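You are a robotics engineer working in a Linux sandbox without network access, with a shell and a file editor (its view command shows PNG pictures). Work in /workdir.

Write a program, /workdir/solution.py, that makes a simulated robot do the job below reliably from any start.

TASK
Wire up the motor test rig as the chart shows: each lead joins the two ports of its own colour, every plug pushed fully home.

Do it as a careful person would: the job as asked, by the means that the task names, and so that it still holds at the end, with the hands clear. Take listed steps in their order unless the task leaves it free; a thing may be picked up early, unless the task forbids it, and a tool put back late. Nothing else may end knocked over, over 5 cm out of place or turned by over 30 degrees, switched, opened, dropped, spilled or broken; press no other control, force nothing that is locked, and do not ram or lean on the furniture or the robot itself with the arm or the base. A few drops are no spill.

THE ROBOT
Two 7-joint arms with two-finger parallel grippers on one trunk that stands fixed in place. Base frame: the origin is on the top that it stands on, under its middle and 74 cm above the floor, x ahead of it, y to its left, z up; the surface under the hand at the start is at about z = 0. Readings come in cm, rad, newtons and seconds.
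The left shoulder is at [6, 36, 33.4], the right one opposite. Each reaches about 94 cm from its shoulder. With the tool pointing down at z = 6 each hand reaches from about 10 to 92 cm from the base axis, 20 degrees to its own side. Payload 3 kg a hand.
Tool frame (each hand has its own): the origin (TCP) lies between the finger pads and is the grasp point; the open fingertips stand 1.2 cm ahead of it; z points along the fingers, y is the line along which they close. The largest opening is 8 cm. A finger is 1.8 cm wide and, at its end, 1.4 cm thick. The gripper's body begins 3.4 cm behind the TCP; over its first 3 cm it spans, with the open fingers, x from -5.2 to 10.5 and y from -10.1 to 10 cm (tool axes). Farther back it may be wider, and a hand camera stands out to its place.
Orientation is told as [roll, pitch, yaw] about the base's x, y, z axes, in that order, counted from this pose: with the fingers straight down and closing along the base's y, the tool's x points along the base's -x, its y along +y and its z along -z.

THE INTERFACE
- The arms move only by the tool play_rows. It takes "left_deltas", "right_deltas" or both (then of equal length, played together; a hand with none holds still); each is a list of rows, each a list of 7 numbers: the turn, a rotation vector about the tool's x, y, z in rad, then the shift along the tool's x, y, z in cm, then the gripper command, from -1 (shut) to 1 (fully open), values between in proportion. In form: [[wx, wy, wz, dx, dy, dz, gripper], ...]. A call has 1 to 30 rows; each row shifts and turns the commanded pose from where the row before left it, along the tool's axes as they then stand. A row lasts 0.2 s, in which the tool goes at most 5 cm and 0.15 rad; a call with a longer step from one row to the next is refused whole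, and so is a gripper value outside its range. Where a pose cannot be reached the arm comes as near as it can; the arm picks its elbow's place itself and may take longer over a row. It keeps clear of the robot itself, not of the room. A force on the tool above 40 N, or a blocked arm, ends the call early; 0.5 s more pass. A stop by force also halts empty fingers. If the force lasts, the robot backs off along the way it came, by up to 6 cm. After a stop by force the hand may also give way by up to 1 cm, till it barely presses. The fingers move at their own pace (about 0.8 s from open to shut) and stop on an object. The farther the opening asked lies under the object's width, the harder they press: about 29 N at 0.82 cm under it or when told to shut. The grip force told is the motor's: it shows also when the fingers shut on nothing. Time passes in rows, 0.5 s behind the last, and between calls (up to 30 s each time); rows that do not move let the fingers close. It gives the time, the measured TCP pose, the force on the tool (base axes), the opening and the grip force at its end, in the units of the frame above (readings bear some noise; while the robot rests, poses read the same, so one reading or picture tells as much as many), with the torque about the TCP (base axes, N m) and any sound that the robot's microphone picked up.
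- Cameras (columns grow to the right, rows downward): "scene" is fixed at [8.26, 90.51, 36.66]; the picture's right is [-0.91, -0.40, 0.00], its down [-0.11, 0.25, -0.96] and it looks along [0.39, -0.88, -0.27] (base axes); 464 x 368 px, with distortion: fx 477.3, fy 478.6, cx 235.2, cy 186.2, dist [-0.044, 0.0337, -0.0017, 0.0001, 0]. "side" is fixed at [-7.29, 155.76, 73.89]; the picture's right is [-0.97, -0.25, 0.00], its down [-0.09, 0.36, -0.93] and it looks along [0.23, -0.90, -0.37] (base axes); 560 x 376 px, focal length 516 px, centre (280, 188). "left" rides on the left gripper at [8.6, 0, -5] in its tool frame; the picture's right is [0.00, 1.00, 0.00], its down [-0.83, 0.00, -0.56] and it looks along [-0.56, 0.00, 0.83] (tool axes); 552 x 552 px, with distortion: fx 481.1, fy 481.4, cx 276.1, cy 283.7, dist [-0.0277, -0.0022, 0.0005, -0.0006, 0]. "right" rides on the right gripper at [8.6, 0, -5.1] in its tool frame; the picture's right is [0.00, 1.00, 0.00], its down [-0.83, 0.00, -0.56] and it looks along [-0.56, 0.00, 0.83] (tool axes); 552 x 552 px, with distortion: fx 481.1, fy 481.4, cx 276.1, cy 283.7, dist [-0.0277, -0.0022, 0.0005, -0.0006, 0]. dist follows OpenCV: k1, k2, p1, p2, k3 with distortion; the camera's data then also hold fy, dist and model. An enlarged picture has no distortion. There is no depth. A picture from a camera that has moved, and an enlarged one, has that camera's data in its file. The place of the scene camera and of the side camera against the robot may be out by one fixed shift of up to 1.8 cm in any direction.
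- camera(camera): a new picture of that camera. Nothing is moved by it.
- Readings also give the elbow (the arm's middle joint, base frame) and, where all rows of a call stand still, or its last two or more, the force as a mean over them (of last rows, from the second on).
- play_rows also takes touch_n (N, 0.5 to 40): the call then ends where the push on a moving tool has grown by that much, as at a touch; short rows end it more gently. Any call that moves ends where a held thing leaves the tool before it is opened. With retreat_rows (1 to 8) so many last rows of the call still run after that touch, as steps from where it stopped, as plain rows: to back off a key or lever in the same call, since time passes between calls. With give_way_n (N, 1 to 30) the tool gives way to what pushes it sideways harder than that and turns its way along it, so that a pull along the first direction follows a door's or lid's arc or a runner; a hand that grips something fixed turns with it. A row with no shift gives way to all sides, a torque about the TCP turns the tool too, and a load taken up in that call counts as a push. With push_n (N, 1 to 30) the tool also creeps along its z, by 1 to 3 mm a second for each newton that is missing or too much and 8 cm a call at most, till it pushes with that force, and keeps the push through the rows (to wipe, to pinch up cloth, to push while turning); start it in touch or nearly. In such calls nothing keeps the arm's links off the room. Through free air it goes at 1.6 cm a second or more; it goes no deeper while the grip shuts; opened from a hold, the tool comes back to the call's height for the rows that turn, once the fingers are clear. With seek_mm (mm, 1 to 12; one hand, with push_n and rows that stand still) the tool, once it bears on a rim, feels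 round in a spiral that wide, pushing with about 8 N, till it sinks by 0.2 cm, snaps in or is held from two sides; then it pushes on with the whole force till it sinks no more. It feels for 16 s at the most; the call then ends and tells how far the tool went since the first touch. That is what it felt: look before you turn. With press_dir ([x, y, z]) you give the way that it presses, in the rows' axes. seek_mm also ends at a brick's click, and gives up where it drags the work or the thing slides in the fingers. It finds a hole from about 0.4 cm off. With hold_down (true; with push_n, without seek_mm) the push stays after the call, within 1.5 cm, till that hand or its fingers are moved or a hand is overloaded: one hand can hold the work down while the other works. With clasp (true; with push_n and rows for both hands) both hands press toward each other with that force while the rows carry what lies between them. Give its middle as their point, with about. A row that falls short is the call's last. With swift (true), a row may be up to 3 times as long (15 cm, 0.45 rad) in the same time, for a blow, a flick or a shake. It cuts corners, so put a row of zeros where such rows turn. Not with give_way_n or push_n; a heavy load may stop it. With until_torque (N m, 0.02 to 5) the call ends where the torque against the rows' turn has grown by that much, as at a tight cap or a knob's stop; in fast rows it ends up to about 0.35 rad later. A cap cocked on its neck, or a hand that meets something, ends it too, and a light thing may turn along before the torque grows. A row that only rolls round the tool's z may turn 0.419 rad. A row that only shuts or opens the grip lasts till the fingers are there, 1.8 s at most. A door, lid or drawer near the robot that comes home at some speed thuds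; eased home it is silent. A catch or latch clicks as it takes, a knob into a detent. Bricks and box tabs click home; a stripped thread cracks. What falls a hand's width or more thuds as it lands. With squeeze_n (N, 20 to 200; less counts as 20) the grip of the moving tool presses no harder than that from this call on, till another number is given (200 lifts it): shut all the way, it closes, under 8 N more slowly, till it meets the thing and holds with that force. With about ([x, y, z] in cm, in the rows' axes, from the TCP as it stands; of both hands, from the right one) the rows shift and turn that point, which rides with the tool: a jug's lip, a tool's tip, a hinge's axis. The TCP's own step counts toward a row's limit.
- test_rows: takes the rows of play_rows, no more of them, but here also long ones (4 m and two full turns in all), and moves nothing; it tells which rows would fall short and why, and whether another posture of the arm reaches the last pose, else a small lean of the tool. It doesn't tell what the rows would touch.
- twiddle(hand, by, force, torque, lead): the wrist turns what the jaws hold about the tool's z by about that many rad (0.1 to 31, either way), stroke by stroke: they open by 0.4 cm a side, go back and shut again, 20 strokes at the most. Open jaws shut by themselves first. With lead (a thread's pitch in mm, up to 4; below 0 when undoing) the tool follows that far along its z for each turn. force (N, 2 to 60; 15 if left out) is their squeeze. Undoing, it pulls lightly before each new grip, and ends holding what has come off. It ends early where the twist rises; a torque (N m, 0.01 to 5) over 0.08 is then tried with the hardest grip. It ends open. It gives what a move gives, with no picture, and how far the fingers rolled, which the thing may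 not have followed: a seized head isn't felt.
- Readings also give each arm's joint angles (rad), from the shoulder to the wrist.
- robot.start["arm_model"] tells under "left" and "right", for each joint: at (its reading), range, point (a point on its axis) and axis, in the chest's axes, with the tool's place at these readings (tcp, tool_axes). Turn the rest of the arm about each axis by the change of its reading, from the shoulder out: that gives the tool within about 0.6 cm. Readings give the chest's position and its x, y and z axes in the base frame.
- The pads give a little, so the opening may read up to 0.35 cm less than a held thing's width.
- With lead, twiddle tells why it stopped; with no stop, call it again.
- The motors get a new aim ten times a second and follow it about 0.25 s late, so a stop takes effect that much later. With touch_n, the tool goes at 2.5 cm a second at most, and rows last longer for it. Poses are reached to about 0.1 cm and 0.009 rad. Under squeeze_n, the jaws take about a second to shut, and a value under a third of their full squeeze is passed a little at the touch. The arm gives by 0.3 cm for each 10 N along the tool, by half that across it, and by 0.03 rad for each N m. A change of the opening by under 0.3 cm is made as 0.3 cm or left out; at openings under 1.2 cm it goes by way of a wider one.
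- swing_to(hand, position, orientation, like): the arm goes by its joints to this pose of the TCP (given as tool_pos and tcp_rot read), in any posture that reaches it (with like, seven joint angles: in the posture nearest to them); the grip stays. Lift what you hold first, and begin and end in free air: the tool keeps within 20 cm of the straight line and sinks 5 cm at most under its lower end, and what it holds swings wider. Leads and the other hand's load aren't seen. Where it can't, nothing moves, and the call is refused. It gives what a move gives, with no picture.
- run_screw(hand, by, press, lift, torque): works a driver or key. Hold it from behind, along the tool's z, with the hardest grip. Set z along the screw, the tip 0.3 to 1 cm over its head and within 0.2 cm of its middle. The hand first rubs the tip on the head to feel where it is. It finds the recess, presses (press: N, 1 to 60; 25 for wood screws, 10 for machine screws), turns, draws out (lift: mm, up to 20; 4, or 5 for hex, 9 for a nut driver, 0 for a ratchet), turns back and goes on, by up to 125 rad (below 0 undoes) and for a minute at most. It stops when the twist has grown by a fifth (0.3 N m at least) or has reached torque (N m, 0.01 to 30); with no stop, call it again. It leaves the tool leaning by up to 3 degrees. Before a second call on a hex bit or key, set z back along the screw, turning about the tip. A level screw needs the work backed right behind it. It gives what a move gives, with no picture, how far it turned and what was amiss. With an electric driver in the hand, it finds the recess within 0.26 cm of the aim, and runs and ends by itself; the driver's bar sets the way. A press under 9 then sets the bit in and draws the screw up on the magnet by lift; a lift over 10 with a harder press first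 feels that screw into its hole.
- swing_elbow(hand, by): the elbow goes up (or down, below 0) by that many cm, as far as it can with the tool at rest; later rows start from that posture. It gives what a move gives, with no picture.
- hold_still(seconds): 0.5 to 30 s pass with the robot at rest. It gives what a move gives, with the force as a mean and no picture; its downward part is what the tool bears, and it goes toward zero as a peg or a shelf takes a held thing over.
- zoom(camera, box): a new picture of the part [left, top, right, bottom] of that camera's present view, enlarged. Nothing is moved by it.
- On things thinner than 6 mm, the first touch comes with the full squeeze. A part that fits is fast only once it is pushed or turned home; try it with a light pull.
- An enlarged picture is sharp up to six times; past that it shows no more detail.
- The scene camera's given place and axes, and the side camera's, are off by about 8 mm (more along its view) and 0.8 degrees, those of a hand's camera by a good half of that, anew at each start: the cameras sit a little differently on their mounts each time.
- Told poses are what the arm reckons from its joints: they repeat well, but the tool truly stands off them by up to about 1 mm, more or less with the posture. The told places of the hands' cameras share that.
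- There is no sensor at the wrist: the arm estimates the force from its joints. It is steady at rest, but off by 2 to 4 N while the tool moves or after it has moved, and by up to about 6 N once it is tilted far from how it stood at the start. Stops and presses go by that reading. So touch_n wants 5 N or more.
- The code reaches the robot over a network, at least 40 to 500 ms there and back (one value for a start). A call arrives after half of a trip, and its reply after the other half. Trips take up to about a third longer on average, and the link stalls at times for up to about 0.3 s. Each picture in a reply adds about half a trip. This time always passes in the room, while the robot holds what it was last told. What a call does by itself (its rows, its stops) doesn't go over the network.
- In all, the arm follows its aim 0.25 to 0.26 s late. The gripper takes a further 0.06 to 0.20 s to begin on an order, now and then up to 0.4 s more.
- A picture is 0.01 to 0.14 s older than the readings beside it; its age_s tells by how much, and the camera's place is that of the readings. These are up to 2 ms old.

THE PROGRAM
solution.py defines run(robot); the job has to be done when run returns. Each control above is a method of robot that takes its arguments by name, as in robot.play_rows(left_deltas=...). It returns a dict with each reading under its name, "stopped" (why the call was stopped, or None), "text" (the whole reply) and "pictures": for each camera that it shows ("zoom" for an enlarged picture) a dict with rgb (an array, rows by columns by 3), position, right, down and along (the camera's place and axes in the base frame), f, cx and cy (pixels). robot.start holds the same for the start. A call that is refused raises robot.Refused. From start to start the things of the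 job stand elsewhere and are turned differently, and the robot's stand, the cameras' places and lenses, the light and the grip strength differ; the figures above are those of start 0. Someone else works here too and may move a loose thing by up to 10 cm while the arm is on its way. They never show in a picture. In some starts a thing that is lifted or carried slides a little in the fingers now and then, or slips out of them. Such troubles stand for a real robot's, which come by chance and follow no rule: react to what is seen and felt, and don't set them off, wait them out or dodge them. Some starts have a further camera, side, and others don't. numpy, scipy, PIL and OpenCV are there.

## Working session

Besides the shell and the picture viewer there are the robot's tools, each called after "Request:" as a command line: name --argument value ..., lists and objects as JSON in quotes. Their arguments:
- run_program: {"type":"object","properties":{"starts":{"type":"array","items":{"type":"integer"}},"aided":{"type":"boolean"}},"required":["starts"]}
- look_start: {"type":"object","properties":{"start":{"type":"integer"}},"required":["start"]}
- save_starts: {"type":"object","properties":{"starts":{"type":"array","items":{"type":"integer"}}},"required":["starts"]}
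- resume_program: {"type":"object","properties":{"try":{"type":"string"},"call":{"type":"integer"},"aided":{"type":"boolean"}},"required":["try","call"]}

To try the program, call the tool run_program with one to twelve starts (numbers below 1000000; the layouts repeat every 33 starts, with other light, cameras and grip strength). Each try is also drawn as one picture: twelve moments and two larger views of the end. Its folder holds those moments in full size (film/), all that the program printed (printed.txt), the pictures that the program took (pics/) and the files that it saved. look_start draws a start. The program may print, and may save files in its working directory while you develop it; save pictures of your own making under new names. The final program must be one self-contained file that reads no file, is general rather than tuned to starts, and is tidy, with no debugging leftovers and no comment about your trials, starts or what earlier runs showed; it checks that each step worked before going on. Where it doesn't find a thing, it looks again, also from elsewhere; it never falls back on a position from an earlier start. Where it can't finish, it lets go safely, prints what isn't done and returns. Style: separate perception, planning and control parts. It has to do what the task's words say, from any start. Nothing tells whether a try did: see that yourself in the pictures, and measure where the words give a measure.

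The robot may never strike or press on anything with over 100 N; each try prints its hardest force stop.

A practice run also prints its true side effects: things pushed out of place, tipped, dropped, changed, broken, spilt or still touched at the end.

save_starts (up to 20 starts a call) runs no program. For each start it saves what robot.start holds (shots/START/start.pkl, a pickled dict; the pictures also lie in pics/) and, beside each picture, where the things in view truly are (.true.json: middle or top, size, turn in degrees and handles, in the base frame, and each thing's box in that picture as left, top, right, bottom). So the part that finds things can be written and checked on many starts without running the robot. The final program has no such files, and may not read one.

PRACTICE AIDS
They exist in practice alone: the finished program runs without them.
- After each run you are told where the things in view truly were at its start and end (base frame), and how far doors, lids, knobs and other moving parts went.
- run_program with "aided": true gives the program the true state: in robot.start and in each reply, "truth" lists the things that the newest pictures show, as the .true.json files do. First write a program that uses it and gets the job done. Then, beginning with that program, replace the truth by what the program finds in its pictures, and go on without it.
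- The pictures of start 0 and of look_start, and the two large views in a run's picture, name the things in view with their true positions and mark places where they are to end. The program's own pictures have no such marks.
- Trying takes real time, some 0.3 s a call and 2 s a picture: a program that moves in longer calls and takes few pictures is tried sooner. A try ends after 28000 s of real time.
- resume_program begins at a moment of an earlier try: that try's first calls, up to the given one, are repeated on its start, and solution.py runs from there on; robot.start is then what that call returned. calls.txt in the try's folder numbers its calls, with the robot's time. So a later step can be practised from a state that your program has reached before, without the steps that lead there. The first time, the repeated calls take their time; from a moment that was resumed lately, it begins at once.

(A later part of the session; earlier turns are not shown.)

```bash
cd /workdir; sed -n 1,290p src/g_plans.py
```

```text
CAMERA = make_pose((8.6, 0, -5), np.column_stack([(0, 1, 0), unit((-0.83, 0, -0.56)), unit((-0.56, 0, 0.83))]))
STRAIGHT_DOWN = 34 * DEG        # the tool's pitch at which its camera looks straight down
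HOVER = 5.0
ELBOW_ROOM = 35.0               # an upright tool cannot come nearer to its own shoulder
PICK_OPENING, PINCH_OPENING, TAKE_OPENING, RELEASE_OPENING = 2.0, 3.2, 4.0, 1.7
ROLLS = np.arange(-180, 180, 15) * DEG
GRIP_DEPTHS = (1.3, 0.72, 0.4)
TWIST_STEP = 7 * DEG
FRONT_GRIP = 0.7                # how much of a plug's body lies between the pads that pick it up

# How far out from the port and how high over its seat the hand goes to lay the free plug down.
LAYING_WAY = ((21, 18), (17, 14), (9, 8), (0, HOVER))
BEARINGS = np.array([flat(angle) for angle in np.arange(0, 360, 10) * DEG])

# An errand brings a plug to a port. Either the lead's other plug is home at the anchor, or layings has
# each hand's cost of laying it down at each bearing from the port. curls has that of each bearing for the cable.
Errand = namedtuple("Errand", "shape port anchor_port anchor layings curls")
Pick = namedtuple("Pick", "cost hand way pose hover")
Insertion = namedtuple("Insertion", "cost roll pose hover")
Meeting = namedtuple("Meeting", "cost giving roll hover curl outlet")


def cheapest(costs, count):
    """The indices of the lowest finite costs."""
    order = np.argsort(costs)[:count]
    return order[np.isfinite(costs[order])]


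def viewing_pose(target, distance, yaw, pitch):
    pose = tool_pose((0, 0, 0), yaw, pitch)
    camera = pose @ CAMERA
    return shifted(pose, target - distance * camera[:3, 2] - camera[:3, 3])


def rest_pose(side):
    return tool_pose((37, side * 37, 44), -side * 90 * DEG)


def slanted_poses(side, random, count=50000):
    """Random turns of a tool that points down and toward the other arm."""
    angles = random.uniform((0, 110 * DEG, -np.pi), (np.pi, 165 * DEG, np.pi), (count, 3)) * (-side, 1, 1)
    poses = np.tile(np.eye(4), (count, 1, 1))
    poses[:, :3, :3] = Rotation.from_euler("ZYZ", angles).as_matrix()
    return poses


def inline_hold(shape, depth):
    """A plug that points along the fingers, which reach so deep over its body."""
    return make_pose((0, 0, FINGERTIP + shape.shoulder - depth))


def hand_links(hold, grip):
    """For each roll, where the taker is in the giver's frame as a plug passes from the hold to the grip,
    and the least gap between the hands as the one comes and the other goes."""
    links = hold @ np.array([turn("z", roll) for roll in ROLLS]) @ inverse(grip)
    giver, taker = hand_balls(PICK_OPENING), hand_balls(TAKE_OPENING)
    stages = [backed(links, back) for back in (0, 2, 4)] + [shifted(links, back * UP) for back in (1.5, 3, HOVER)]
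    return links, np.min([ball_gap(giver[None, :, :3], giver[:, 3], apply(stage, taker[:, :3]), taker[:, 3], False)
                          for stage in stages], 0)


def bearing_of(directions):
    """The index of the bearing that is nearest to each direction."""
    return (directions @ BEARINGS.T).argmax(-1)


def turning_cost(anchor):
    """The cost of each rad that an arm turns with a lead in its hand."""
    return 0.2 if anchor is None else 0.6


def laying_costs(layings, curl):
    """The cost of each bearing for the free plug if the cable tends to this side."""
    return layings + 4 * np.arccos(np.clip(BEARINGS @ unit(curl * (1, 1, 0)), -1, 1)) ** 2


class SlotSearch:
    """Where to try next for a slot that should take a blade at the mouth's pose, but may lie a little off."""

    def __init__(self, mouth):
        self.mouth = mouth
        steps = np.arange(-0.48, 0.49, 0.04)
        self.offsets = np.array(list(itertools.product(steps, steps, np.arange(-15, 16, 3) * DEG)))
        self.chances = (1 + ((self.offsets / (0.12, 0.12, 4 * DEG)) ** 2).sum(1) / 5) ** -4

    def best(self):
        x, y, twist = self.offsets[self.chances.argmax()]
        return self.mouth @ make_pose((x, y, 0)) @ turn("z", twist)

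    def rule_out(self, plug):
        for pose in (plug, self.best()):
            tried = inverse(self.mouth) @ pose
            misses = (self.offsets - (*tried[:2, 3], np.arctan2(tried[1, 0], tried[0, 0]))) / (0.09, 0.08, 7 * DEG)
            self.chances *= 1 - (0.9 if pose is plug else 0.3) * np.exp(-(misses ** 2).sum(1) ** 2)


class Planner(Router):
    """Chooses grasps, meetings of the hands, and ways to the ports."""

    def __init__(self, start, room, floor):
        super().__init__(start, room)
        self.floor = floor
        self.mishaps = np.zeros((0, 3))
        self.laid = np.zeros((len(PORTS), len(BEARINGS)))       # the cost of laying a lead as it was laid before
        self.gripped = 0 * self.laid                            # and that of taking a plug as it was tried before
        self.slants = {hand: slanted_poses(arm.side, self.random) for hand, arm in self.arms.items()}
        self.rests = {hand: arm.postures(rest_pose(arm.side)[None])[0][0] for hand, arm in self.arms.items()}

    def note_mishap(self, place):
        self.mishaps = np.vstack([self.mishaps, place])

    def note_laying(self, port, out):
        self.laid[port] += 3 * np.maximum(BEARINGS @ out, 0) ** 8

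    def note_grip(self, port, across):
        self.gripped[port] += 5 * (BEARINGS @ across) ** 4

    @contextlib.contextmanager
    def venture(self, place):
        """Note the place if what is done there fails."""
        try:
            yield
        except Trouble:
            self.note_mishap(place)
            raise

    def dislike(self, places):
        """The cost of trying again where a step has failed."""
        gaps = length((places[..., None, :] - self.mishaps)[..., :2])
        return 3 * np.maximum(1 - gaps / 4, 0).sum(-1)

    def crampedness(self, hand, places, allowance=0):
        """By how much the places lie too near the hand's shoulder."""
        return np.maximum(ELBOW_ROOM - allowance - length((places - self.arms[hand].points[0])[..., :2]), 0)

    def approaches(self, hand, poses, opening, back=0.0, near=None, pull=0.15):
        """For each pose: the posture there, the posture drawn back from it, and their cost."""
        arm = self.arms[hand]
        joints, cost = arm.postures(poses, near, pull)
        hover, reached = arm.follow(joints, backed(poses, back))
        room = np.minimum(self.room_clearance(hand, joints, opening, False), self.room_clearance(hand, hover, opening))
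        cost = cost + arm.strain(hover) + 0.3 * np.maximum(2 - room, 0)
        return joints, hover, np.where(reached & (room > 0.3), cost, np.inf)

    def clear_of_partner(self, hand, joints, opening, partner=None):
        partner = self.rests[other(hand)] if partner is None else partner
        return self.arm_clearance(hand, joints, opening, partner[None], 8) > 2.5

    def follows(self, hand, joints, poses):
        """The postures in which the arm passes through the poses, as far as it freely can."""
        arm, postures = self.arms[hand], [joints]
        for pose in poses:
            joints, reached = arm.follow(postures[-1][None], pose)
            if not reached[0] or arm.margins(joints).min() < min(0.2, arm.margins(postures[0]).min() - 0.02):
                break
            postures.append(joints[0])
        postures = np.array(postures)
        free = (self.room_clearance(hand, postures, 1, False) > 0.3) & self.clear_of_partner(hand, postures, 1)
        return postures[1:][np.cumprod(free[1:]) > 0]

    def lift(self, hand, joints, pose, load, toward=np.zeros(3)):
        """Where to lift a plug to from the pose: the share of the wanted way that the arm can go,
        the tool's pose there, and its posture."""
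        end = apply(pose @ load.hold, (0, 0, -load.shape.end))
        if load.anchor is None:
            way = toward + max(Load.HANG + 0.5 - end[2], 0) * UP
        else:
            way = 3 * unit(load.anchor - end) * (1, 1, 0) + max(9 - end[2], 0) * UP
        best, first = (0, pose, joints), shifted(pose, min(way[2], 3) * UP)
        for aside in [np.zeros(3)] + [r * length(way) * flat(a * DEG) for r in (0.2, 0.4) for a in range(0, 360, 45)]:
            poses = [first, *straight(first, shifted(pose, way + aside), 2.5)]
            postures = self.follows(hand, joints, poses)
            share = len(postures) / len(poses) - 0.01 * length(aside)
            if share > best[0]:
                best = (share, poses[len(postures) - 1], postures[-1])
            if len(postures) == len(poses):
                break
        return best

    def withdrawal(self, hand, joints, pose, outlet):
        """The opening and the poses with which fingers that have just left a plug get clear of all cables.

        A cable may lie on the top of a pad, so they open wide and step back from the outlet before they rise."""
        for opening, aside in itertools.product((5.5, 3.5, RELEASE_OPENING), (3, 1.5, 0)):
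            corner = pose @ make_pose((-outlet * aside, 0, 0))
            way = chained([pose, corner, backed(corner, 9)], 1.1)
            reach = len(self.follows(hand, joints, way))
            if reach > len(way) - 4 and self.finger_clearance(way, opening).min() > 0.1:
                break
        return opening, way[:max(reach, 4)]

    def retreat(self, hand, state):
        """The tool's pose a few cm back or up from where it is, where the arm has the most room."""
        (joints, opening), partner = state[hand], state[other(hand)]
        arm = self.arms[hand]
        pose = arm.poses(joints[None])[0]
        poses = np.array([shifted(backed(pose, back), up * UP) for back, up in ((4, 0), (3, 3), (0, 4), (0, 0))])
        postures, reached = arm.follow(np.tile(joints, (len(poses), 1)), poses)
        room = np.minimum(self.room_clearance(hand, postures, opening),
                          self.arm_clearance(hand, postures, opening, partner[0][None], partner[1]))
        return poses[np.argmax(np.where(reached & (arm.margins(postures).min(1) > 0.05), room, -np.inf))]

    def finger_clearance(self, poses, opening):
        balls = finger_balls(opening)
        return (self.room.distance(apply(poses, balls[:, :3])) - balls[:, 3]).min(-1)

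    # --- picking up --------------------------------------------------------------------------------

    def lowered(self, pose, opening, bites, play):
        """The tool over a thing at the pose's place, with some play left to the room and the fingertips
        past that place by the greater of the bites, or at least by the lesser; or None."""
        poses = np.array([backed(pose, FINGERTIP - past) for past in np.arange(*bites, -0.04)])
        free = np.minimum(self.finger_clearance(poses, opening), self.finger_clearance(poses, 1.1)) > play
        return poses[free.argmax()] if free.any() else None

    def front_grasp(self, shape, plug, flip, lean, bank, play=0.1):
        """The tool's pose that has the pads on the plug's front end. It is square to the plug but for
        the lean, which is over 0 toward the cable, and banks about it to keep a finger over an edge."""
        pitch = -np.cos(flip) * (lean + np.arcsin(plug[2, 2]))
        place = apply(plug, (0, 0, -shape.pin - FRONT_GRIP / 2))
        pose = tilted(tool_pose(place, np.arctan2(plug[1, 2], plug[0, 2]) + flip, pitch), bank * plug[:3, 2])
        pose = pose @ make_pose((-np.cos(flip) * (PAD - FRONT_GRIP) / 2, 0, 0))
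        return self.lowered(pose, PICK_OPENING, (0.6, -0.05), play)

    def clutter(self, tools, opening):
        """The cost of what lies under the open fingers: cables give way, but plugs do not."""
        strip = grid((-1, opening / 2 + 0.05), (1.01, opening / 2 + 1.5), 0.2, FINGERTIP).reshape(-1, 3)
        points = apply(tools, np.vstack([strip, strip * (1, -1, 1)]))
        leads, plugs = (self.floor.sample(points, cover).mean(-1) for cover in self.floor.cover())
        return np.where(plugs < 0.15, 20 * leads + 80 * plugs, np.inf)

    def reachable(self, grasps, opening, back=HOVER):
        """Picks from (cost, way, pose) of grasps, the best first. Places of repeated failures are left out."""
        poses = np.array([pose for *_, pose in grasps]).reshape(-1, 4, 4)
        dislikes = self.dislike(poses[:, :3, 3])
        fit = (dislikes < 4.5) & (self.hand_clearance(self.room.distance, poses, opening) > 0)
        loops = np.maximum(-self.hand_clearance(self.room.loop_distance, poses, opening), 0)
        costs = np.where(fit, dislikes + self.clutter(poses, opening) + 0.4 * loops, np.inf)
        grasps = ranked((cost + more, way, pose) for (cost, way, pose), more in zip(grasps, costs))[:200]
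        picks = []
        for hand in HANDS if grasps else ():
            poses = np.array([pose for *_, pose in grasps])
            joints, hover, strain = self.approaches(hand, poses, opening, back)
            strain += 15 * np.maximum(np.abs(joints[:, 0]) - 1.3, 0)
            strain[~self.clear_of_partner(hand, joints, opening)] = np.inf
            picks += [Pick(cost + more, hand, way, pose, posture)
                      for (cost, way, pose), posture, more in zip(grasps, hover, strain)]
        return ranked(picks)

    def picks(self, shape, plug):
        """The grasps by the plug's front end that leave room for the other hand, the best first."""
        grasps = []
        for flip, lean in itertools.product((0, np.pi), np.arange(-12, 19, 6) * DEG):
            options = []
            for bank in np.array((0, -8, 8, -16, 16)) * DEG:
                pose = self.front_grasp(shape, plug, flip, lean, bank)
                if pose is not None:
                    bite = FINGERTIP - apply(inverse(pose) @ plug, -(shape.pin + FRONT_GRIP / 2) * UP)[2]
                    options.append((12 * max(0.3 - bite, 0) + 3 * (abs(lean) + abs(bank)), (flip, lean, bank), pose))
            for cost, way, pose in ranked(options)[:2]:
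                gaps = hand_links(inverse(pose) @ plug, inline_hold(shape, GRIP_DEPTHS[0]))[1]
                if gaps.max() > 0.7:
                    grasps.append((cost + np.mean(gaps < 0.8), way, pose))
        return self.reachable(grasps, PICK_OPENING)

    def on_lead(self, shape, plug):
        """(place, yaw) of spots anywhere on a loose lead, of which this may be a plug."""
        return [(place + self.room.floor_height(place) * UP, yaw) for place, yaw in self.floor.strands(shape.colour)
                if plug is None or length(place - shape.centre(plug)) < 15]

    @staticmethod
    def at_plug(shape, plug):
        """(place, yaw) of spots on and just behind a plug."""
        return [(place, np.arctan2(plug[1, 2], plug[0, 2]))
                for place in shape.points(plug, *np.arange(shape.pin + 0.7, shape.end + 2, 0.7))]

    def pinches(self, spots):
        """The grasps of a lead at these spots, the best first.

        Jaws that come in askew turn the lead as they shut; jaws that lean take it with their lower corners."""
        grasps = []
        for (place, yaw), flip, skew, lean in itertools.product(spots, (0, np.pi), np.arange(-45, 46, 15) * DEG,
                                                                np.array((0, 15, -15, 30, -30)) * DEG):
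            pose = tool_pose(place, yaw + flip + skew, lean) @ make_pose((0.6 * np.sign(lean), 0, 0))
            pose = self.lowered(pose, PINCH_OPENING, (1.6, -0.05 if lean else 0.1), 0.02)
            if pose is not None:
                cramped = max(8 - self.room.distance(backed(pose, 8)[:3, 3]), 0)
                grasps.append((2 * abs(skew) + 5 * abs(lean) + 0.2 * cramped, None, pose))
        return self.reachable(grasps, PINCH_OPENING, 3)
```

```bash
cd /workdir; sed -n 290,560p src/g_plans.py
```

```text
    def useful_picks(self, errand, plug, curl):
        """The grasps from which the plug can be brought to its port, the best first."""
        picks, tried = [], set()
        takers = {hand: self.takers_grip(other(hand), errand) for hand in HANDS}
        for pick in self.picks(errand.shape, plug):
            if (pick.hand, pick.way[0]) not in tried and takers[pick.hand]:
                tried.add((pick.hand, pick.way[0]))
                load = Load(errand.shape, inverse(pick.pose) @ plug, errand.anchor, curl @ pick.pose[:3, :3])
                share, _, joints = self.lift(pick.hand, pick.hover, pick.pose, load)
                for meeting in self.meetings(pick.hand, joints, load, errand, *takers[pick.hand], tries=30)[:1]:
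                    picks.append(pick._replace(cost=pick.cost + 6 * (1 - share) + meeting.cost))
        return ranked(picks)

    # --- plugging in -------------------------------------------------------------------------------

    def errand(self, shape, port, anchor_port):
        """The cable should keep off the open ports, and tend to where the lead's other plug is to be."""
        place, anchor = self.room.port(port), None if anchor_port is None else self.room.port(anchor_port)
        roots = np.array([place] if anchor is None else [place, (place + anchor) / 2])
        cables = (roots[:, None, None] + np.arange(2, 8)[:, None, None] * BEARINGS).reshape(-1, len(BEARINGS), 3)
        curls = sum(np.maximum(1 - length((cables - self.room.port(index))[..., :2]).min(0) / 3, 0)
                    for index in range(len(PORTS)) if index != port and index not in self.room.seated)
        if anchor is not None:
            curls = curls + np.maximum(BEARINGS @ unit(place - anchor), 0)
            return Errand(shape, port, anchor_port, anchor, None, dict.fromkeys(HANDS, curls))
        costs, starts = self.layings(shape, port), place + LAYING_WAY[0][0] * BEARINGS
        layings = {hand: costs + 1.5 * self.crampedness(hand, starts, 5) for hand in HANDS}
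        curls = {hand: curls + [laying_costs(layings[hand], curl).min() for curl in BEARINGS] for hand in HANDS}
        return Errand(shape, port, None, None, layings, curls)

    def insertions(self, hand, errand, hold, rolls, near=None, curl=None, play=-0.15):
        """The ways to push a held plug home that leave the fingers so much play, the best first."""
        seat = seated_pose(self.room.rig, errand.port, errand.shape)
        poses = np.array([seat @ turn("z", roll) @ inverse(hold) for roll in rolls])
        fingers = self.finger_clearance(poses, RELEASE_OPENING)
        rolls, poses, fingers = (np.array(column)[fingers > play] for column in (rolls, poses, fingers))
        if not len(poses):
            return []
        joints, hover, cost = self.approaches(hand, poses, RELEASE_OPENING, HOVER, near, turning_cost(errand.anchor))
        cost[~self.clear_of_partner(hand, joints, RELEASE_OPENING)] = np.inf
        cost += np.maximum(0.5 - fingers, 0) + 20 * np.maximum(0.1 - fingers, 0)
        if curl is not None:
            cost += errand.curls[hand][bearing_of(poses[:, :3, :3] @ curl)]
            cost += self.winding(hand, near, hover, curl, errand)
        return ranked(map(Insertion, cost, rolls, poses, hover))

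    def winding(self, hand, starts, goals, curls, errand):
        """The cost of winding a cable that leads to the anchor round the fingers, on each way between postures."""
        if errand.anchor is None:
            return 0.0
        ways = np.linspace(starts + 0 * goals, goals, 16)
        anchors = apply(inverse(self.arms[hand].poses(ways.reshape(-1, 7))), errand.anchor + 3 * UP)
        angles = np.angle((anchors @ (1, 1j, 0)).reshape(len(ways), -1) / (curls @ (1, 1j, 0)))
        excess = np.maximum(np.abs(np.unwrap(angles, axis=0)[-1]) - 100 * DEG, 0)
        return 1.5 * excess + 2 * np.maximum(excess - 1, 0) ** 2

    def takers_grip(self, hand, errand):
        """The deepest grip that leaves the hand a fair choice of ways to bring the plug home, and those ways."""
        options = []
        for shallowness, depth in enumerate(GRIP_DEPTHS):
            grip = inline_hold(errand.shape, depth)
            insertions = self.insertions(hand, errand, grip, ROLLS, play=0.2)
            if insertions:
                options.append((shallowness ** 2 - np.sqrt(len(insertions)), grip, insertions))
        return ranked(options)[0][1:] if options else None

    def entries(self, errand, load, tool, favoured):
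        """Ways to bring a plug over its port, each as shifts from the tool's pose at the seat.

        They come straight down and, to push away a cable that may lie there, from the side by turns."""
        shape, mouth = errand.shape, self.room.port(errand.port) + 2 * UP
        last = (shape.pin + 0.4) * UP

        def free(shifts):
            poses = np.array([shifted(tool, by) for by in shifts])
            plug = self.room.distance(shape.points(poses @ load.hold, 0, shape.pin + 0.3, shape.shoulder - 0.5))
            return ((plug > (0.1, 0.7, 0.7)).all()
                    and (self.hand_clearance(self.room.distance, poses, 2 * shape.radius) > 0.2).all())

        options = []
        for side in BEARINGS[::3]:
            for rise, past in itertools.product((0, 0.3, 0.8, 1.7), (1.2, 0.6, 0)):
                low = (shape.pin + 0.14 + rise) * UP
                if free(low + np.arange(-past, 3.1, 0.3)[:, None] * side):
                    cost = 1.5 * rise - past - side @ favoured - 0.4 * min(self.room.loop_distance(mouth + 3 * side), 2)
                    options.append((cost, side, [3 * side + HOVER * UP, 3 * side + low, low - past * side, low, last]))
                    break
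        while True:
            yield [last]
            if options:
                (_, tried, shifts), *rest = ranked(options)
                options = [(cost + 3 * max(side @ tried, 0) ** 2, side, more) for cost, side, more in rest]
                yield shifts

    def twisting(self, hand, joints, tool, tip):
        """Small turns, in the tool's axes, that twist an upright plug to and fro as far as there is room."""
        pivot, reaches = make_pose(apply(tool, tip)), []
        for step in (TWIST_STEP, -TWIST_STEP):
            poses = np.array([pivot @ turn("z", count * step) @ inverse(pivot) @ tool for count in range(4)])
            room = self.hand_clearance(self.room.distance, poses, 1.1)
            poses = poses[np.cumprod(room > min(room[0] - 0.1, 0.1)) > 0]
            reaches.append(max(len(self.follows(hand, joints, poses[1:])), 1))
        return np.outer(np.repeat((1, -1, 1), (reaches[0], sum(reaches), reaches[1])), TWIST_STEP * tool[2, :3])

    def standing_grasps(self, shape, port):
        """(cost, hand, grip, insertion) of the ways to take a plug in its port, the best first."""
        errand, options, cable = Errand(shape, port, *[None] * 4), [], self.room.seated.pop(port)
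        for hand in HANDS:
            grip, insertions = self.takers_grip(hand, errand) or (None, ())
            options += [(way.cost + 4 * abs(way.pose[:3, 1] @ cable) + self.gripped[port, bearing_of(way.pose[:3, 1])],
                         hand, grip, way) for way in insertions]
        self.room.seated[port] = cable
        return ranked(options)

    # --- handing over ------------------------------------------------------------------------------

    def meetings(self, giver, joints, load, errand, grip, insertions, tries=80):
        """The ways to pass a plug on from the giver in this posture, the best first.

        The taker comes along the plug from behind, with the cable hanging out between its fingers."""
        taker, pull = other(giver), turning_cost(load.anchor)
        now = self.arms[giver].poses(joints[None])[0]
        cost, gives, takes, rolls, cables = self.meeting_poses(giver, load, grip, (now @ load.hold)[:3, 3])
        outlets = np.sign(np.sum(takes[:, :3, 0] * cables, 1))
        curls = ((gives[:, :3, :3] @ load.curl)[:, None] @ takes[:, :3, :3])[:, 0]
        curls = unit(curls + 0.4 * outlets[:, None] * (1, 0, 0))
        onward = np.array([np.where(np.abs(np.sin(rolls - way.roll)) * load.shape.keyed < 0.01, way.cost, np.inf)
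                           + errand.curls[taker][bearing_of(curls @ way.pose[:3, :3].T)]
                           + pull * angle_between(takes, way.pose) for way in insertions])
        cost += (outlets > 0) * (4 if load.shape.keyed else 2)          # there the cable may hang before the camera
        guess = cost + onward.min(0) + pull * angle_between(gives, now)
        best = cheapest(guess, 20 * tries)
        for poses, opening in ((gives[best], PICK_OPENING), (takes[best], TAKE_OPENING)):
            room = self.hand_clearance(self.room.distance, poses, opening)
            loops = self.hand_clearance(self.room.loop_distance, poses, opening)
            for column in (cost, guess):
                column[best] += np.where(room > 0.5, 0.3 * np.maximum(2 - room, 0) + 0.25 * np.maximum(-loops, 0), np.inf)
        best = best[cheapest(guess[best] + self.random.uniform(0, 1, len(best)), tries)]
        if not len(best):
            return []
        ways = [insertions[i] for i in onward[:, best].argmin(0)]
        giving, _, giving_cost = self.approaches(giver, gives[best], PICK_OPENING, HOVER, joints, pull)
        goals = np.array([way.hover for way in ways])
        taking, hover, taking_cost = self.approaches(taker, takes[best], TAKE_OPENING, HOVER, goals, pull)
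        taking_cost += self.winding(taker, taking, goals, curls[best], errand)
        giving_cost += self.winding(giver, joints, giving, -load.hold[:3, 2], errand)
        cost = cost[best] + giving_cost + taking_cost + [
            way.cost + errand.curls[taker][bearing_of(way.pose[:3, :3] @ curl)] for way, curl in zip(ways, curls[best])]
        cost[self.arm_clearance(taker, taking, TAKE_OPENING, giving, PICK_OPENING, False) < 0.3] = np.inf
        return ranked(map(Meeting, cost, giving, rolls[best], hover, curls[best], outlets[best]))

    def meeting_poses(self, giver, load, grip, near):
        """Random meetings in which the hands form a V: their cost, the giver's and the taker's poses,
        the taker's roll about the plug, and which way the cable hangs."""
        side = self.arms[giver].side
        links, gaps = hand_links(load.hold, grip)
        choice = self.random.choice(np.flatnonzero(gaps >= min(gaps.max(), 0.8)), len(self.slants[giver]))
        gives = self.slants[giver]
        pointing = (gives[:, :3, :3] @ links[choice, :3, 2:3])[..., 0]
        fit = (pointing[:, 2] < -0.3) & (side * pointing[:, 1] > -0.1) & (gaps[choice] > 0.4)
        gives, choice = gives[fit], choice[fit]
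        plugs = gives @ load.hold
        cost, ends, cables = self.meeting_places(load, plugs[:, :3, 2], near)
        gives = shifted(gives, ends - apply(plugs, (0, 0, -load.shape.end)))
        takes = gives @ links[choice]
        askew = np.abs(np.sum(unit(np.cross(plugs[:, :3, 2], cables)) * takes[:, :3, 0], 1))
        cost += 2 * askew + side * (gives[:, 1, 2] - takes[:, 1, 2]) + 0.6 * np.maximum(2 - gaps[choice], 0)
        fit = np.isfinite(cost) & (askew < 0.6)
        return cost[fit], gives[fit], takes[fit], ROLLS[choice[fit]], cables[fit]

    def meeting_places(self, load, axes, near):
        """Random places for the ends of plugs that point along the axes: their cost, the places,
        and which way the cable hangs."""
        if load.anchor is None:
            ends = self.random.uniform((18, -28, Load.HANG), (42, 28, Load.HANG + 4), axes.shape)
            cables = np.tile(-UP, (len(axes), 1))
            cost = 0.4 * np.maximum(7 - self.room.rig_distance(ends * (1, 1, 0)), 0)
        else:
            ends = load.anchor + self.random.uniform((-14, -14, 6), (14, 14, 17), axes.shape)
            cables = unit(unit(load.anchor + 3 * UP - ends) - 0.5 * UP)
            span = length(ends - 2 * axes - load.anchor - 5 * UP)
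            cost = np.where(span < 14, 0.15 * np.abs(span - 11), np.inf)
        doubling = np.maximum(np.sum(axes * cables, 1) - 0.45, 0) + np.maximum(-axes[:, 2] - 0.55, 0)
        return cost + 0.08 * length(ends - near) + 5 * doubling, ends, cables

    # --- laying the free end down ------------------------------------------------------------------

    def awkwardness(self, colour, places, yaws):
        """How hard a plug would be to take that lay at each place and pointed along its yaw."""
        heights = self.room.floor_height(places)
        tools = np.array([tool_pose(place + 1.5 * flat(yaw) + (height + 1.9) * UP, yaw)
                          for place, yaw, height in zip(places, yaws, heights)])
        rooms = [self.hand_clearance(self.room.distance, tools @ turn("z", flip), PICK_OPENING) for flip in (0, np.pi)]
        return (8 * (np.max(rooms, 0) < 0.3) + 1 * (np.min(rooms, 0) < 0.3) + 2 * heights + self.dislike(places)
                + 6 * self.floor.sample(places, self.floor.crowding(colour))
                + 0.5 * np.maximum(2 - self.room.loop_distance(places + 3 * UP), 0))

    def layings(self, shape, port):
        """For each bearing from the port, the cost of laying the lead's free plug down there.
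        The plug comes to rest some way off that bearing, so the neighbouring ones count too."""
        foot, yaws = self.room.port(port) * (1, 1, 0), np.arctan2(BEARINGS[:, 1], BEARINGS[:, 0])
        costs = np.mean([self.awkwardness(shape.colour, foot + far * BEARINGS, yaws) for far in (9, 11, 13, 15)], 0)
        weights = np.maximum(BEARINGS @ BEARINGS.T - np.cos(45 * DEG), 0)
        track = foot + np.arange(10, 25)[:, None, None] * BEARINGS
        costs = weights @ costs / weights.sum(1) + 2 * self.floor.sample(track, self.floor.crowding(shape.colour)).mean(0)
        return np.where(self.room.distance(track + 1.5 * UP).min(0) > 0.9, costs + self.laid[port], np.inf)

    def lay_downs(self, hand, errand, insertions, curl):
        """Ways to the port that draw the lead's free plug over a bare patch till it lies there, the best
        first. Each is its first posture, its poses, and the insertion that it leads to."""
        options, tries = [], np.zeros(len(BEARINGS))
        for way in insertions:
            costs = laying_costs(errand.layings[hand], way.pose[:3, :3] @ curl)
            options += [(way.cost + cost - costs.min(), bearing, way) for bearing, cost in enumerate(costs)]
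        for _, bearing, way in ranked(options):
            out, tries[bearing] = BEARINGS[bearing], tries[bearing] + 1
            for lean in np.array((0, 20, 40)) * DEG if tries[bearing] < 6 else ():
                poses = [shifted(tilted(way.pose, np.cross(out, UP) * lean * far / 21), far * out + z * UP)
                         for far, z in LAYING_WAY]
                backward = chained(poses[::-1], 4)
                postures = self.follows(hand, way.hover, backward)
                if len(postures) == len(backward):
                    yield postures[-1], poses, way
                    break

    def bare_patches(self, colour, near):
        """Where a loose lead may be laid: the cost, the place of its held part, and the way it is drawn there."""
        places, yaws = grid((8, -36), (48, 37), 2, 0), np.arange(0, 360, 45) * DEG
        costs = np.mean([self.awkwardness(colour, places.reshape(-1, 3), np.full(places[..., 0].size, yaw))
                         for yaw in yaws[::2]], 0).reshape(places.shape[:2])
        costs = np.float32(costs + 0.3 * np.maximum(18 - places[..., 0], 0))
        patches = []
        for place, yaw in itertools.product(places[1:-1:2, 1:-1:2].reshape(-1, 3), yaws):
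            strip = place + apply(turn("z", yaw), grid((-18, -4), (4.1, 4.1), 2, 0).reshape(-1, 3))
            cells = (strip - places[0, 0])[:, 1::-1] / 2
            if (cells >= 0).all() and (cells <= np.array(costs.shape[::-1]) - 1).all():
                patches.append((2 * lookup(costs, cells).mean() + 0.06 * length(place - near), place, flat(yaw)))
        return ranked(patches)

    def patches_around(self, load, near):
        """The same for a plug whose lead is plugged in at its other end."""
        outs = np.tile(BEARINGS, (4, 1))
        places = load.anchor * (1, 1, 0) + np.repeat((10, 12, 14, 16), len(BEARINGS))[:, None] * outs
        yaws = np.arctan2(outs[:, 1], outs[:, 0])
        costs = np.mean([self.awkwardness(load.shape.colour, places + off, yaws) for off in ring(2.5, 6)], 0)
        free = np.min([self.room.distance(places + far * outs + 1.5 * UP) for far in (-2, 0, 2)], 0) > 0.9
        return ranked(zip(np.where(free, costs + 0.15 * length(places - near), np.inf), places, outs))

    def set_downs(self, hand, joints, load):
        """Ways to put a held lead on the table, the best first: each its first posture and its poses."""
        near = self.arms[hand].poses(joints[None])[0, :3, 3] * (1, 1, 0)
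        if load.anchor is None:
            patches, run, drop = self.bare_patches(load.shape.colour, near), 16, Load.HANG
        else:
            patches, run, drop = self.patches_around(load, near), 2, 6
        patches = [(cost + 0.5 * self.crampedness(hand, place - np.outer((0, run), out)).max(), place, out)
                   for cost, place, out in patches]
        for _, place, out in ranked(patches)[:40]:
            height = self.room.floor_height(place) + max(FINGERTIP, load.hold[2, 3]) + 0.5
            poses = np.array([tool_pose(height * UP, yaw) for yaw in np.arange(0, 360, 30) * DEG])
            poses = shifted(poses, place - load.shape.centre(poses @ load.hold) * (1, 1, 0))
            low, _, cost = self.approaches(hand, poses, 6, HOVER, joints, turning_cost(load.anchor))
            cost -= 2 * (poses @ load.hold)[:, :3, 2] @ out
            for _, posture, pose in ranked(zip(cost, low, poses))[:3]:
                way = [shifted(pose, drop * UP - run * out), shifted(pose, 2 * UP - out), pose]
                backward = chained(way[::-1], 4)
                postures = self.follows(hand, posture, backward)
                if len(postures) == len(backward):
                    yield postures[-1], way
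                    break
```

```bash
cd /workdir; cat src/d3_plugs.py; cat dev/sim.py; cat dev/sims.sh
```

```text
def lying_poses(middles, yaws, shape, slopes=0.0):
    """Plug poses with the body's middle at these places; the pin points along the yaw."""
    yaws, slopes = np.broadcast_arrays(yaws, slopes)
    poses = np.tile(np.eye(4), (len(yaws), 1, 1))
    poses[:, :3, :3] = Rotation.from_euler("yz", np.column_stack([-90 * DEG - slopes, yaws + np.pi])).as_matrix()
    poses[:, :3, 3] = middles + shape.middle * poses[:, :3, 2]
    return poses


def plug_scores(view, shape, poses):
    """How much the picture looks like a plug at each pose (1 at best), and how much of it is in view."""
    tips, axes = poses[:, None, :3, 3], poses[:, None, :3, 2]
    across = unit(np.cross(axes, tips - view.place))

    def share(colour, stations, widths, peak=False):
        aside = np.array([side * w for w in widths for side in (-1, 1)])[:, None]
        points = (tips - np.reshape(stations, (-1, 1)) * axes)[:, :, None] + aside * across[:, None]
        seen = view.shows(points)
        values = view.sample(points, view.shares[colour]) * seen
        if peak:
            return values.max(2).mean(1)
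        return values.sum((1, 2)) / (seen.sum((1, 2)) + 0.5)

    colour, r = shape.colour, shape.radius
    stations = np.linspace(shape.pin + 0.2, shape.shoulder - 0.15, 5)
    body = share(colour, stations, (0.12, r - 0.17))
    pin = share(shape.pin_colour, np.linspace(0.15, shape.pin - 0.3, 3), (0.1,), peak=True)
    cable = share(colour, shape.end + np.array([0.1, 0.8, 1.2]), (0.08, 0.3), peak=True)
    flanks = share(colour, stations, (r + 0.22, r + 0.45))
    ends = share(colour, (shape.pin - 0.7, shape.pin - 0.4, shape.neck + 0.15, shape.end), (r,))
    ahead = share(colour, (-0.4, -0.8), (0.08, 0.3), peak=True)
    score = body * (0.62 + 0.2 * pin + 0.18 * cable) - 0.7 * flanks - 0.35 * ends - 0.12 * ahead
    return score, view.shows(tips - stations[:, None] * axes).mean(1)


def polish(score, start, spread, random, rounds=5, count=120):
    """Climb from start to the values that score best, by ever narrower random trials."""
    best = np.array(start, float)
    for narrowing in 0.55 ** np.arange(rounds):
        trials = best + np.vstack([0 * best, random.normal(0, narrowing, (count, len(best))) * spread])
        scores = score(trials)
        best = trials[scores.argmax()]
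    return best, scores.max()


def find_plugs(view, shape, room, least=0.5):
    """(score, pose) of the plugs of one colour that lie in view, the best first."""
    points = grid(view.place - 32, view.place + 32, 0.2, 0)
    points[..., 2] = room.floor_height(points) + shape.radius
    share = view.sample(points, view.shares[shape.colour]) * view.shows(points)
    blobs = cv2.GaussianBlur(share, (0, 0), 1.5) - cv2.GaussianBlur(share, (0, 0), 6)
    ridge = (blobs > 0.25) & (blobs > cv2.dilate(blobs, np.ones((3, 3))) - 0.04)
    middles = points[ridge][np.argsort(-blobs[ridge])]
    middles = middles[room.in_sight(middles, view.place)][:1000]
    yaws = np.arange(0, 360, 15) * DEG
    scores = np.array([plug_scores(view, shape, lying_poses(middles, np.full(len(middles), yaw), shape))[0]
                       for yaw in yaws]).reshape(len(yaws), -1) if len(middles) else np.zeros((1, 1))
    random, found = np.random.default_rng(0), []
    while scores.max() > 0.6 * least and len(found) < 6:
        yaw, index = np.unravel_index(scores.argmax(), scores.shape)
        middle = middles[index]
        scores[:, length(middles - middle) < 1.0] = 0

        def poses(x):
            return lying_poses(middle + x[:, :3], x[:, 3], shape)

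        x, score = max((polish(lambda x: np.prod(plug_scores(view, shape, poses(x)), 0),
                               (0, 0, 0, yaws[yaw] + half), (0.2, 0.2, 0, 0.1), random) for half in (0, np.pi)),
                       key=lambda result: result[1])
        found.append((score, poses(x[None])[0]))
    return distinct([(score, pose) for score, pose in found if score > least], shape)


def distinct(found, shape):
    """The best of each cluster of (score, pose), the best first."""
    kept = []
    for score, pose in sorted(found, key=lambda plug: -plug[0]):
        if all(length(shape.centre(pose) - shape.centre(near)) > 1.1 for _, near in kept):
            kept.append((score, pose))
    return kept


def outline(view, pose, corners, spacing=0.08):
    """Points (in the plug's frame) on the outline of a convex part, with the outline's outward normals."""
    pixels = view.project(apply(pose, corners))
    hull = cv2.convexHull(np.float32(pixels), returnPoints=False)[:, 0]
    hull = np.r_[hull, hull[0]]
    sides = np.diff(pixels[hull], axis=0)
    way = np.r_[0, np.cumsum(length(sides))]
    marks = np.arange(0, way[-1], spacing * view.scale(pose[:3, 3]))
    normals = unit(sides[np.searchsorted(way, marks, "right") - 1, ::-1] * (1, -1))
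    return np.column_stack([np.interp(marks, way, corners[hull, i]) for i in range(3)]), normals


def plug_edges(view, shape, pose, bladed):
    """For each of the plug's parts: the points of its outline, their normals, and whether it is the blade."""
    def turned(*rings):
        return np.concatenate([ring(radius, 8 if bladed else 32) - behind * UP for behind, radius in rings])

    def before(behind, corners):
        points, normals = outline(view, pose, corners)
        return points[-points[:, 2] < behind], normals[-points[:, 2] < behind], False

    face, eye = (shape.pin, shape.radius), apply(inverse(pose), view.place)
    yield before(shape.neck - 0.05, turned(face, (shape.shoulder, shape.radius), (shape.neck, 0.25)))
    if unit(eye)[2] > 0.25:
        yield before(shape.neck, turned(face))
    if not shape.keyed:
        yield before(shape.pin - 0.35, turned((0.05, 0.13), (0.2, 0.2), (shape.pin, 0.2)))
    elif bladed:
        for corners in blade_faces(shape, eye):
            points, normals = outline(view, pose, corners, 0.05)
            to_face = (shape.pin + points[:, 2:]) / (points[:, 2:] - eye[2])
            hidden = length((points + to_face * (eye - points))[:, :2]) < shape.radius + 0.05
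            free = ~(hidden & (eye[2] < -shape.pin)) & (points[:, 2] > 0.08 - shape.pin)
            yield points[free], normals[free], True


def blade_faces(shape, eye):
    """The corners of those faces of a blade that are well seen from a place in the plug's frame."""
    signs, middle = np.array(list(itertools.product((-1, 1), repeat=3))), -shape.pin / 2 * UP
    corners = middle + signs * (BLADE_WIDTH, BLADE_THICKNESS, shape.pin) / 2
    return [corners[signs[:, axis] * facing > 0] for axis, facing in enumerate(unit(eye - middle))
            if abs(facing) > 0.05 and (axis < 2 or facing > 0)]


def edge_strengths(view, pixels, width, from_dark):
    """How clearly the colour changes, or turns lighter, at each of the pixels, which run in rows (0 to 1)."""
    profiles = np.pad(np.log(lookup(view.image, pixels) + 8), ((0, 0), (width, width), (0, 0)), "edge")
    sums = np.cumsum(profiles, 1)
    steps = (sums[:, 2 * width:] + sums[:, :-2 * width] - 2 * sums[:, width:-width]) / (0.55 * width)
    return np.tanh(length(np.maximum(steps, 0) if from_dark else steps))


def edge_terms(view, shape, pose, reach, freedoms):
    """For points on the plug's outline: how a small move of the plug shifts them outward, their normals,
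    and how far out the picture has the edge (cm; NaN where it has none)."""
    scale, offsets, rows = view.scale(shape.centre(pose)), np.linspace(-1, 1, 41) * (reach + 0.06), []
    spacing = offsets[1] - offsets[0]
    for points, normals, is_blade in plug_edges(view, shape, pose, freedoms == 6):
        shown = view.shows(apply(pose, points))
        points, normals = points[shown], normals[shown]
        pixels = view.project(apply(pose, points))
        steps = edge_strengths(view, pixels[:, None] + normals[:, None] * offsets[:, None] * scale,
                               max(int((0.07 if freedoms == 6 else 0.11) / spacing), 3), is_blade)
        at = np.clip((steps - 0.2 * np.abs(offsets) / reach).argmax(1), 1, len(offsets) - 2)
        before, peak, after = (np.take_along_axis(steps, at[:, None] + d, 1)[:, 0] for d in (-1, 0, 1))
        fraction = np.clip((before - after) / np.minimum(2 * (before + after - 2 * peak), -1e-6), -0.5, 0.5)
        found = np.where(peak > 0.35, offsets[at] + (fraction + 0.5) * spacing, np.nan)
        moves = [view.project(apply(pose @ shape.nudge(0.01 * axis), points)) - pixels for axis in np.eye(freedoms)]
        rows.append(((np.array(moves) * normals).sum(-1).T / (0.01 * scale), normals, found))
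    return [np.concatenate(column) for column in zip(*rows)]


def fit_outline(views, doubts, shape, guess, spread, first=0.0, reaches=(0.45, 0.35, 0.22, 0.15, 0.12)):
    """Lay the plug's outline on the pictures. doubts tells by how much each view may be shifted (cm), and
    spread by how much the guess may be off (as in PlugShape.nudge; a sixth value brings in the blade).
    Gives the pose and, for each view, by how much the outline's points miss their edges."""
    count = len(spread)
    values = np.r_[first + np.zeros(count), np.zeros(3 * len(views))]
    spread = np.r_[spread, np.ravel([(doubt, doubt, 0.03) for doubt in doubts])]
    for reach in reaches:
        terms, misses, pose = [], [], guess @ shape.nudge(values[:count])
        for view, at in zip(views, itertools.count(count, 3)):
            slide = values[at:at + 2] @ view.pose[:3, :2].T
            moves, normals, found = edge_terms(view, shape, shifted(pose, slide), reach, count)
            terms.append(np.pad(moves, ((0, 0), (0, 3 * len(views)))))
            terms[-1][:, at:at + 3] = np.column_stack([normals, np.ones(len(normals))])
            misses.append(found - values[at + 2])
        valid = np.isfinite(np.concatenate(misses))
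        all_terms, all_misses = np.concatenate(terms)[valid], np.concatenate(misses)[valid]
        change = np.zeros(len(values))
        for noise in reach * np.array([1, 0.5, 0.3, 0.2, 0.15]):
            weights = 1 / (0.05 ** 2 * (1 + ((all_misses - all_terms @ change) / noise) ** 2))
            change = np.linalg.solve(all_terms.T * weights @ all_terms + np.diag(spread ** -2.0),
                                     all_terms.T * weights @ all_misses - values / spread ** 2)
        values += change
    misses = [np.nan_to_num(miss - term @ change, nan=1) for term, miss in zip(terms, misses)]
    return guess @ shape.nudge(values[:count]), misses


def fit_plug(*arguments):
    """Like fit_outline, but gives for each view the share of the outline that fits."""
    pose, misses = fit_outline(*arguments)
    return pose, [np.sum(np.abs(miss) < 0.045) / (len(miss) + 10) for miss in misses]


def fit_blade(views, doubts, shape, guess, spread):
    """The pose of a plug with a blade, whose roll may be any, and the share of its outline that fits."""
    def fitted(start, *steps):
        mix = (inverse(start) @ guess)[:3, :3] ** 2
        turned = np.sqrt(np.r_[mix @ np.square(spread[:3]), mix[:2, :2] @ np.square(spread[3:]), 0.05])
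        pose, misses = fit_outline(views, doubts, shape, start, turned, *steps)
        hits = np.exp(-(np.concatenate(misses) / 0.025) ** 2)
        return -np.sum(hits - 0.2), pose, hits.mean()

    _, rough, _ = ranked(fitted(guess @ turn("z", roll)) for roll in np.arange(-90, 90, 15) * DEG)[0]
    return ranked(fitted(rough @ turn("z", roll), 0.0, (0.08, 0.06, 0.04))
                  for roll in np.arange(-45, 46, 5) * DEG)[0][1:]


def squared(hold):
    """The hold turned about the plug's axis till the plug's y lies along the tool's."""
    return hold @ turn("z", np.arctan2(-hold[1, 0], hold[1, 1]))


def track_plug(view, doubt, shape, hold, spread):
    """Like fit_plug in one view, for a held plug, which may have slid; all is in the tool's frame."""
    guess = squared(hold)

    def score(trials):
        poses = np.array([guess @ shape.nudge(values) for values in trials])
        return plug_scores(view, shape, poses)[0] - 0.01 * ((trials / spread) ** 2).sum(1)

    rough, _ = polish(score, np.zeros(5), np.array(spread), np.random.default_rng(0), count=250)
    near, far = (fit_plug([view], [doubt], shape, guess, spread, first) for first in (0.0, rough))
    pose, (fit,) = far if far[1][0] > near[1][0] + 0.1 else near
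    return pose @ inverse(guess) @ hold, fit


def track_blade(views, shape, hold):
    """Like fit_blade, for a held plug; of the two rolls that look alike, it keeps to the hold's."""
    seen, fit = fit_blade(views, [0.02] * len(views), shape, squared(hold), (0.25, 0.15, 0.25, 0.03, 0.15))
    return seen @ turn("z", np.pi * (seen[:3, 0] @ hold[:3, 0] < 0)), fit


def locate_resting_plug(views, shape, guess, room):
    """A plug's pose from a view from above and others from the side, and the share of its outline
    that fits. Unless they show otherwise, it lies flat."""
    middle, yaw = shape.centre(guess), np.arctan2(guess[1, 2], guess[0, 2])
    ray, doubts = views[0].place - middle, [1e-3] + [0.05] * (len(views) - 1)
    rises, slopes = grid((-0.6, -48 * DEG), (3.5, 49 * DEG), (0.15, 6 * DEG), 0).reshape(-1, 3).T[:2]
    options = []
    for pointing in (yaw, yaw + np.pi):
        poses = lying_poses(middle + rises[:, None] * ray / ray[2], pointing, shape, slopes)
        scores = sum(plug_scores(view, shape, poses)[0] for view in views) - 0.05 * (np.abs(rises) + np.abs(slopes))
        free, fits = fit_plug(views, doubts, shape, poses[scores.argmax()], (0.3, 0.3, 0.4, 0.15, 0.15))
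        centre = shape.centre(free)
        rest = room.floor_height(centre) + shape.radius
        level = lying_poses((*centre[:2], rest), [np.arctan2(free[1, 2], free[0, 2])], shape)[0]
        level, level_fits = fit_plug(views, doubts, shape, level, (0.04, 0.4, 0.4, 0.1, 0.02))
        raised = (abs(free[2, 2]) > 0.08 or centre[2] > rest + 0.2) and sum(fits) > sum(level_fits) + 0.08
        pose, fits = (free, fits) if raised else (level, level_fits)
        likeness = sum(plug_scores(view, shape, pose[None])[0][0] for view in views)
        options.append((sum(fits) + likeness, pose, np.mean(fits)))
    return max(options, key=lambda option: option[0])[1:]


def resting_roll(views, shape, plug):
    """By how much a lying plug has to be turned about its axis to have its blade as the views show it."""
    seen, _ = fit_blade(views, [1e-3] + [0.05] * (len(views) - 1), shape, plug, (0.05, 0.05, 0.05, 0.02, 0.02))
    return np.arctan2(seen[:3, 0] @ plug[:3, 1], seen[:3, 0] @ plug[:3, 0])


class PortWatch:
    """What close views from one side after another show of a port and of the plug in it."""

    HOME = 0.1          # a plug that stands higher than this over its seat is not home

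    def __init__(self, port, shape):
        self.port, self.shape = port, shape
        self.open = False
        self.fits, self.rises, self.weights = [], [], []

    def take_in(self, view, rig):
        """Measure the plug against the port's disc, which leaves out the errors of the camera's place."""
        self.open |= hole_contrast(view, rig, self.port, self.shape.keyed) > 0.6
        place = apply(rig, PORT_PLACES[self.port])
        offset = locate_discs(view, place[None], 0.2, 0.45)[0] - place
        seen = length(offset) < 0.35
        seat = shifted(seated_pose(rig, self.port, self.shape), offset if seen else np.zeros(3))
        pose, (fit,) = max((fit_plug([view], [0.01 if seen else 0.08], self.shape, shifted(seat, rise * UP),
                                     (0.02, 0.02, 0.3, 0.01, 0.01), 0.0, (0.2, 0.12, 0.1)) for rise in (0, 0.4, 0.8)),
                           key=lambda result: result[1])
        self.fits.append(fit)
        self.rises.append((pose - seat)[2, 3])
        self.weights.append(max(fit - 0.42, 0.01) * length(unit(view.place - place)[:2]) * (1 if seen else 0.2))

    def is_plain(self, weight):
        """Whether the port is open, or views of so much weight agree that its plug is home."""
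        return self.open or np.dot(self.weights, np.where(np.abs(self.rises) < self.HOME, 1, -2)) > weight

    def is_empty(self):
        return self.open or np.median(self.fits) < 0.43

    def rise(self):
        order = np.argsort(self.rises)
        sums = np.cumsum(np.take(self.weights, order))
        return self.rises[order[np.searchsorted(sums, sums[-1] / 2)]]
exec(open('/workdir/dev/env.py').read())
import io,contextlib,traceback,collections
class Fake:
    class Refused(Exception): pass
    def __init__(s,k):
        s.start=start(k); s.arms={h:Arm(s.start,h) for h in HANDS}; s.q={h:np.array(s.start[h+'_joint angles']) for h in HANDS}; s.w={h:8. for h in HANDS}; s.n=0
    def read(s,text='',stopped=None):
        r=dict(text=text,stopped=stopped); s.n+=1
        for h in HANDS:
            P=s.arms[h].poses(s.q[h][None])[0]
            r.update({h+'_tool_pos':P[:3,3],h+'_tcp_rot':Rotation.from_matrix(P[:3,:3]@TOOL_DOWN).as_euler('xyz'),h+'_joint angles':s.q[h].copy(),h+'_grip_width':s.w[h],h+'_ft_force':[0,0,0]})
        return r
    def swing_to(s,hand,like,**k): s.q[hand]=np.array(like); return s.read()
    def play_rows(s,**k):
        h='left' if 'left_deltas' in k else 'right'; A=s.arms[h]; P=A.poses(s.q[h][None])[0]
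        for r in k[h+'_deltas']:
            P=P@make_pose(r[3:6],Rotation.from_rotvec(r[:3]).as_matrix()); s.q[h]=np.clip(A.follow(s.q[h][None],P)[0][0],A.low,A.high); s.w[h]=max((r[6]+1)*4,1.05)
        if k.get('seek_mm')==4: s.q[h]=A.follow(s.q[h][None],shifted(P,-1.78*UP))[0][0]
        return s.read('heard: snap' if 'push_n' in k else '')
class SimJob(Job):
    def __init__(s,k,seed=0):
        s.k=k; s.rng=np.random.default_rng(seed*100+k); Job.__init__(s,Fake(k)); s.eyes.close_view=s.eyes.grip_view=lambda *a:None
        C=pickle.load(open(f'/workdir/dev/cache/{k}.pkl','rb')); s.room.rig=C['rig']; s.room.chart=C['chart']; s.rigs={h:C['rig'] for h in HANDS}
        s.floor.seen=C['seen']; s.floor.shares=C['shares']; s.true=C['sighted']
        for c in('black','white'): s.floor.shares[c]*=s.room.rig_distance(s.floor.points)>0.6
        outward=np.argsort(-length(PORT_PLACES-(0,3,0))); s.ports={c:[p for p in outward if PORTS[p][0]==c] for c in COLOURS}
        s.spots={c:PlugShape(c).centre(s.true[c][0][1]) for c in COLOURS}; s.log=[]; s.room.pairs=list(s.ports.values())
    def study_rig(s):
        for h in HANDS: s.hands.robot.q[h]=s.planner.rests[h]
        s.hands.reading=s.hands.robot.read()
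    def survey(s): pass
    def check_ports(s): s.hands.pops=0
    def look_for(s,e):
        spot=s.spots[e.shape.colour]; hand='left' if spot[1]>0 else 'right'; s.rest(other(hand)); s.hands.fingers(hand,8)
        if not s.look_at(hand,spot*(1,1,0),34): print('no look',spot)
        yield hand,s.true[e.shape.colour]
    def measure_hold(s,*a): return 0
    def scatter(s,shape,port,ang):
        foot=s.room.port(port)*(1,1,0)
        for _ in range(50):
            a=ang+s.rng.uniform(-35,35)*DEG; r=np.clip(s.rng.normal(11.5,2),6,16); m=foot+r*flat(a); sl=s.rng.uniform(0,33)*DEG*(s.rng.random()<.5)
            m[2]=s.room.floor_height(m)+.55+2.2*np.sin(sl); p=lying_poses(m,[a+s.rng.normal(0,.5)],shape,sl*SL)[0]@turn('z',s.rng.uniform(0,np.pi)*shape.keyed)
            if s.room.distance(shape.points(p,0.3,2,4)).min()>0.1: break
        s.true[shape.colour]=[(1,p)]; s.spots[shape.colour]=m
    def lay_down(s,hand,e,ways):
        w=Job.lay_down(s,hand,e,ways)
        if w is not None:
            d=s.spots[e.shape.colour]-s.room.port(e.port); ang=np.arctan2(d[1],d[0]); s.log.append((e.shape.colour,round(ang/DEG)%360)); s.scatter(e.shape,e.port,ang)
        return w
    def set_down(s,hand):
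        load=s.loads.get(hand); Job.set_down(s,hand)
        if load:
            c=load.shape.colour; m=s.spots[c]*(1,1,0); print('  set down',c,m[:2].round())
            if load.anchor is None:
                a=s.rng.uniform(0,6.3); s.true[c]=[(1,lying_poses(m+d*flat(a+1.57)+.55*UP,[a],load.shape)[0]) for d in(-2,2)]
            else:
                d=m-load.anchor; s.scatter(load.shape,[p for p in s.ports[c] if p in s.room.seated][0],np.arctan2(d[1],d[0]))
SL=1 if lying_poses(np.zeros(3),[0.],PlugShape('red'),.3)[0][2,2]<0 else -1
fit_plug=lambda v,d,sh,g,*a:(g,[1])
track_plug=lambda v,d,sh,h,s:(h,1)
locate_resting_plug=lambda v,sh,g,room:(g,1)
resting_roll=lambda *a:0.
track_blade=lambda V,sh,h:(h,1)
locate_discs=lambda v,p,r:p
def simulate(k,seed=0):
    t=time.process_time(); j=SimJob(k,seed); o=io.StringIO(); j.ROUNDS=1
    with contextlib.redirect_stdout(o):
        try: j.wire_up()
        except Exception: traceback.print_exc(limit=-2,file=o)
    return j,o.getvalue().splitlines(),time.process_time()-t
if __name__=='__main__' and sys.argv[0].endswith('sim.py'):
    for a in sys.argv[1:]:
        k,_,seed=a.partition(':'); j,L,t=simulate(int(k),int(seed or 0))
        print(a,len(j.room.seated),f'{t:.0f}s',' '.join(f'{c[:2]}{b}' for c,b in j.log),'|',' / '.join(l.replace(' lead','').replace('no plug can be taken where it lies','NG').replace('the hands cannot meet','MEET') for l in L),flush=True)
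#!/bin/bash
cd /workdir; export OMP_NUM_THREADS=1 OPENBLAS_NUM_THREADS=1
printf '%s\n' "$@" | xargs -P2 -n1 python3 dev/sim.py 2>&1 | sed -e 's/there is no way to the/NW/g; s/arm found no way back/NB/g; s/   set down/ sd/g; s/hand did not get there/NT/g; s/the //g' | cut -c1-420 | sort -n
```

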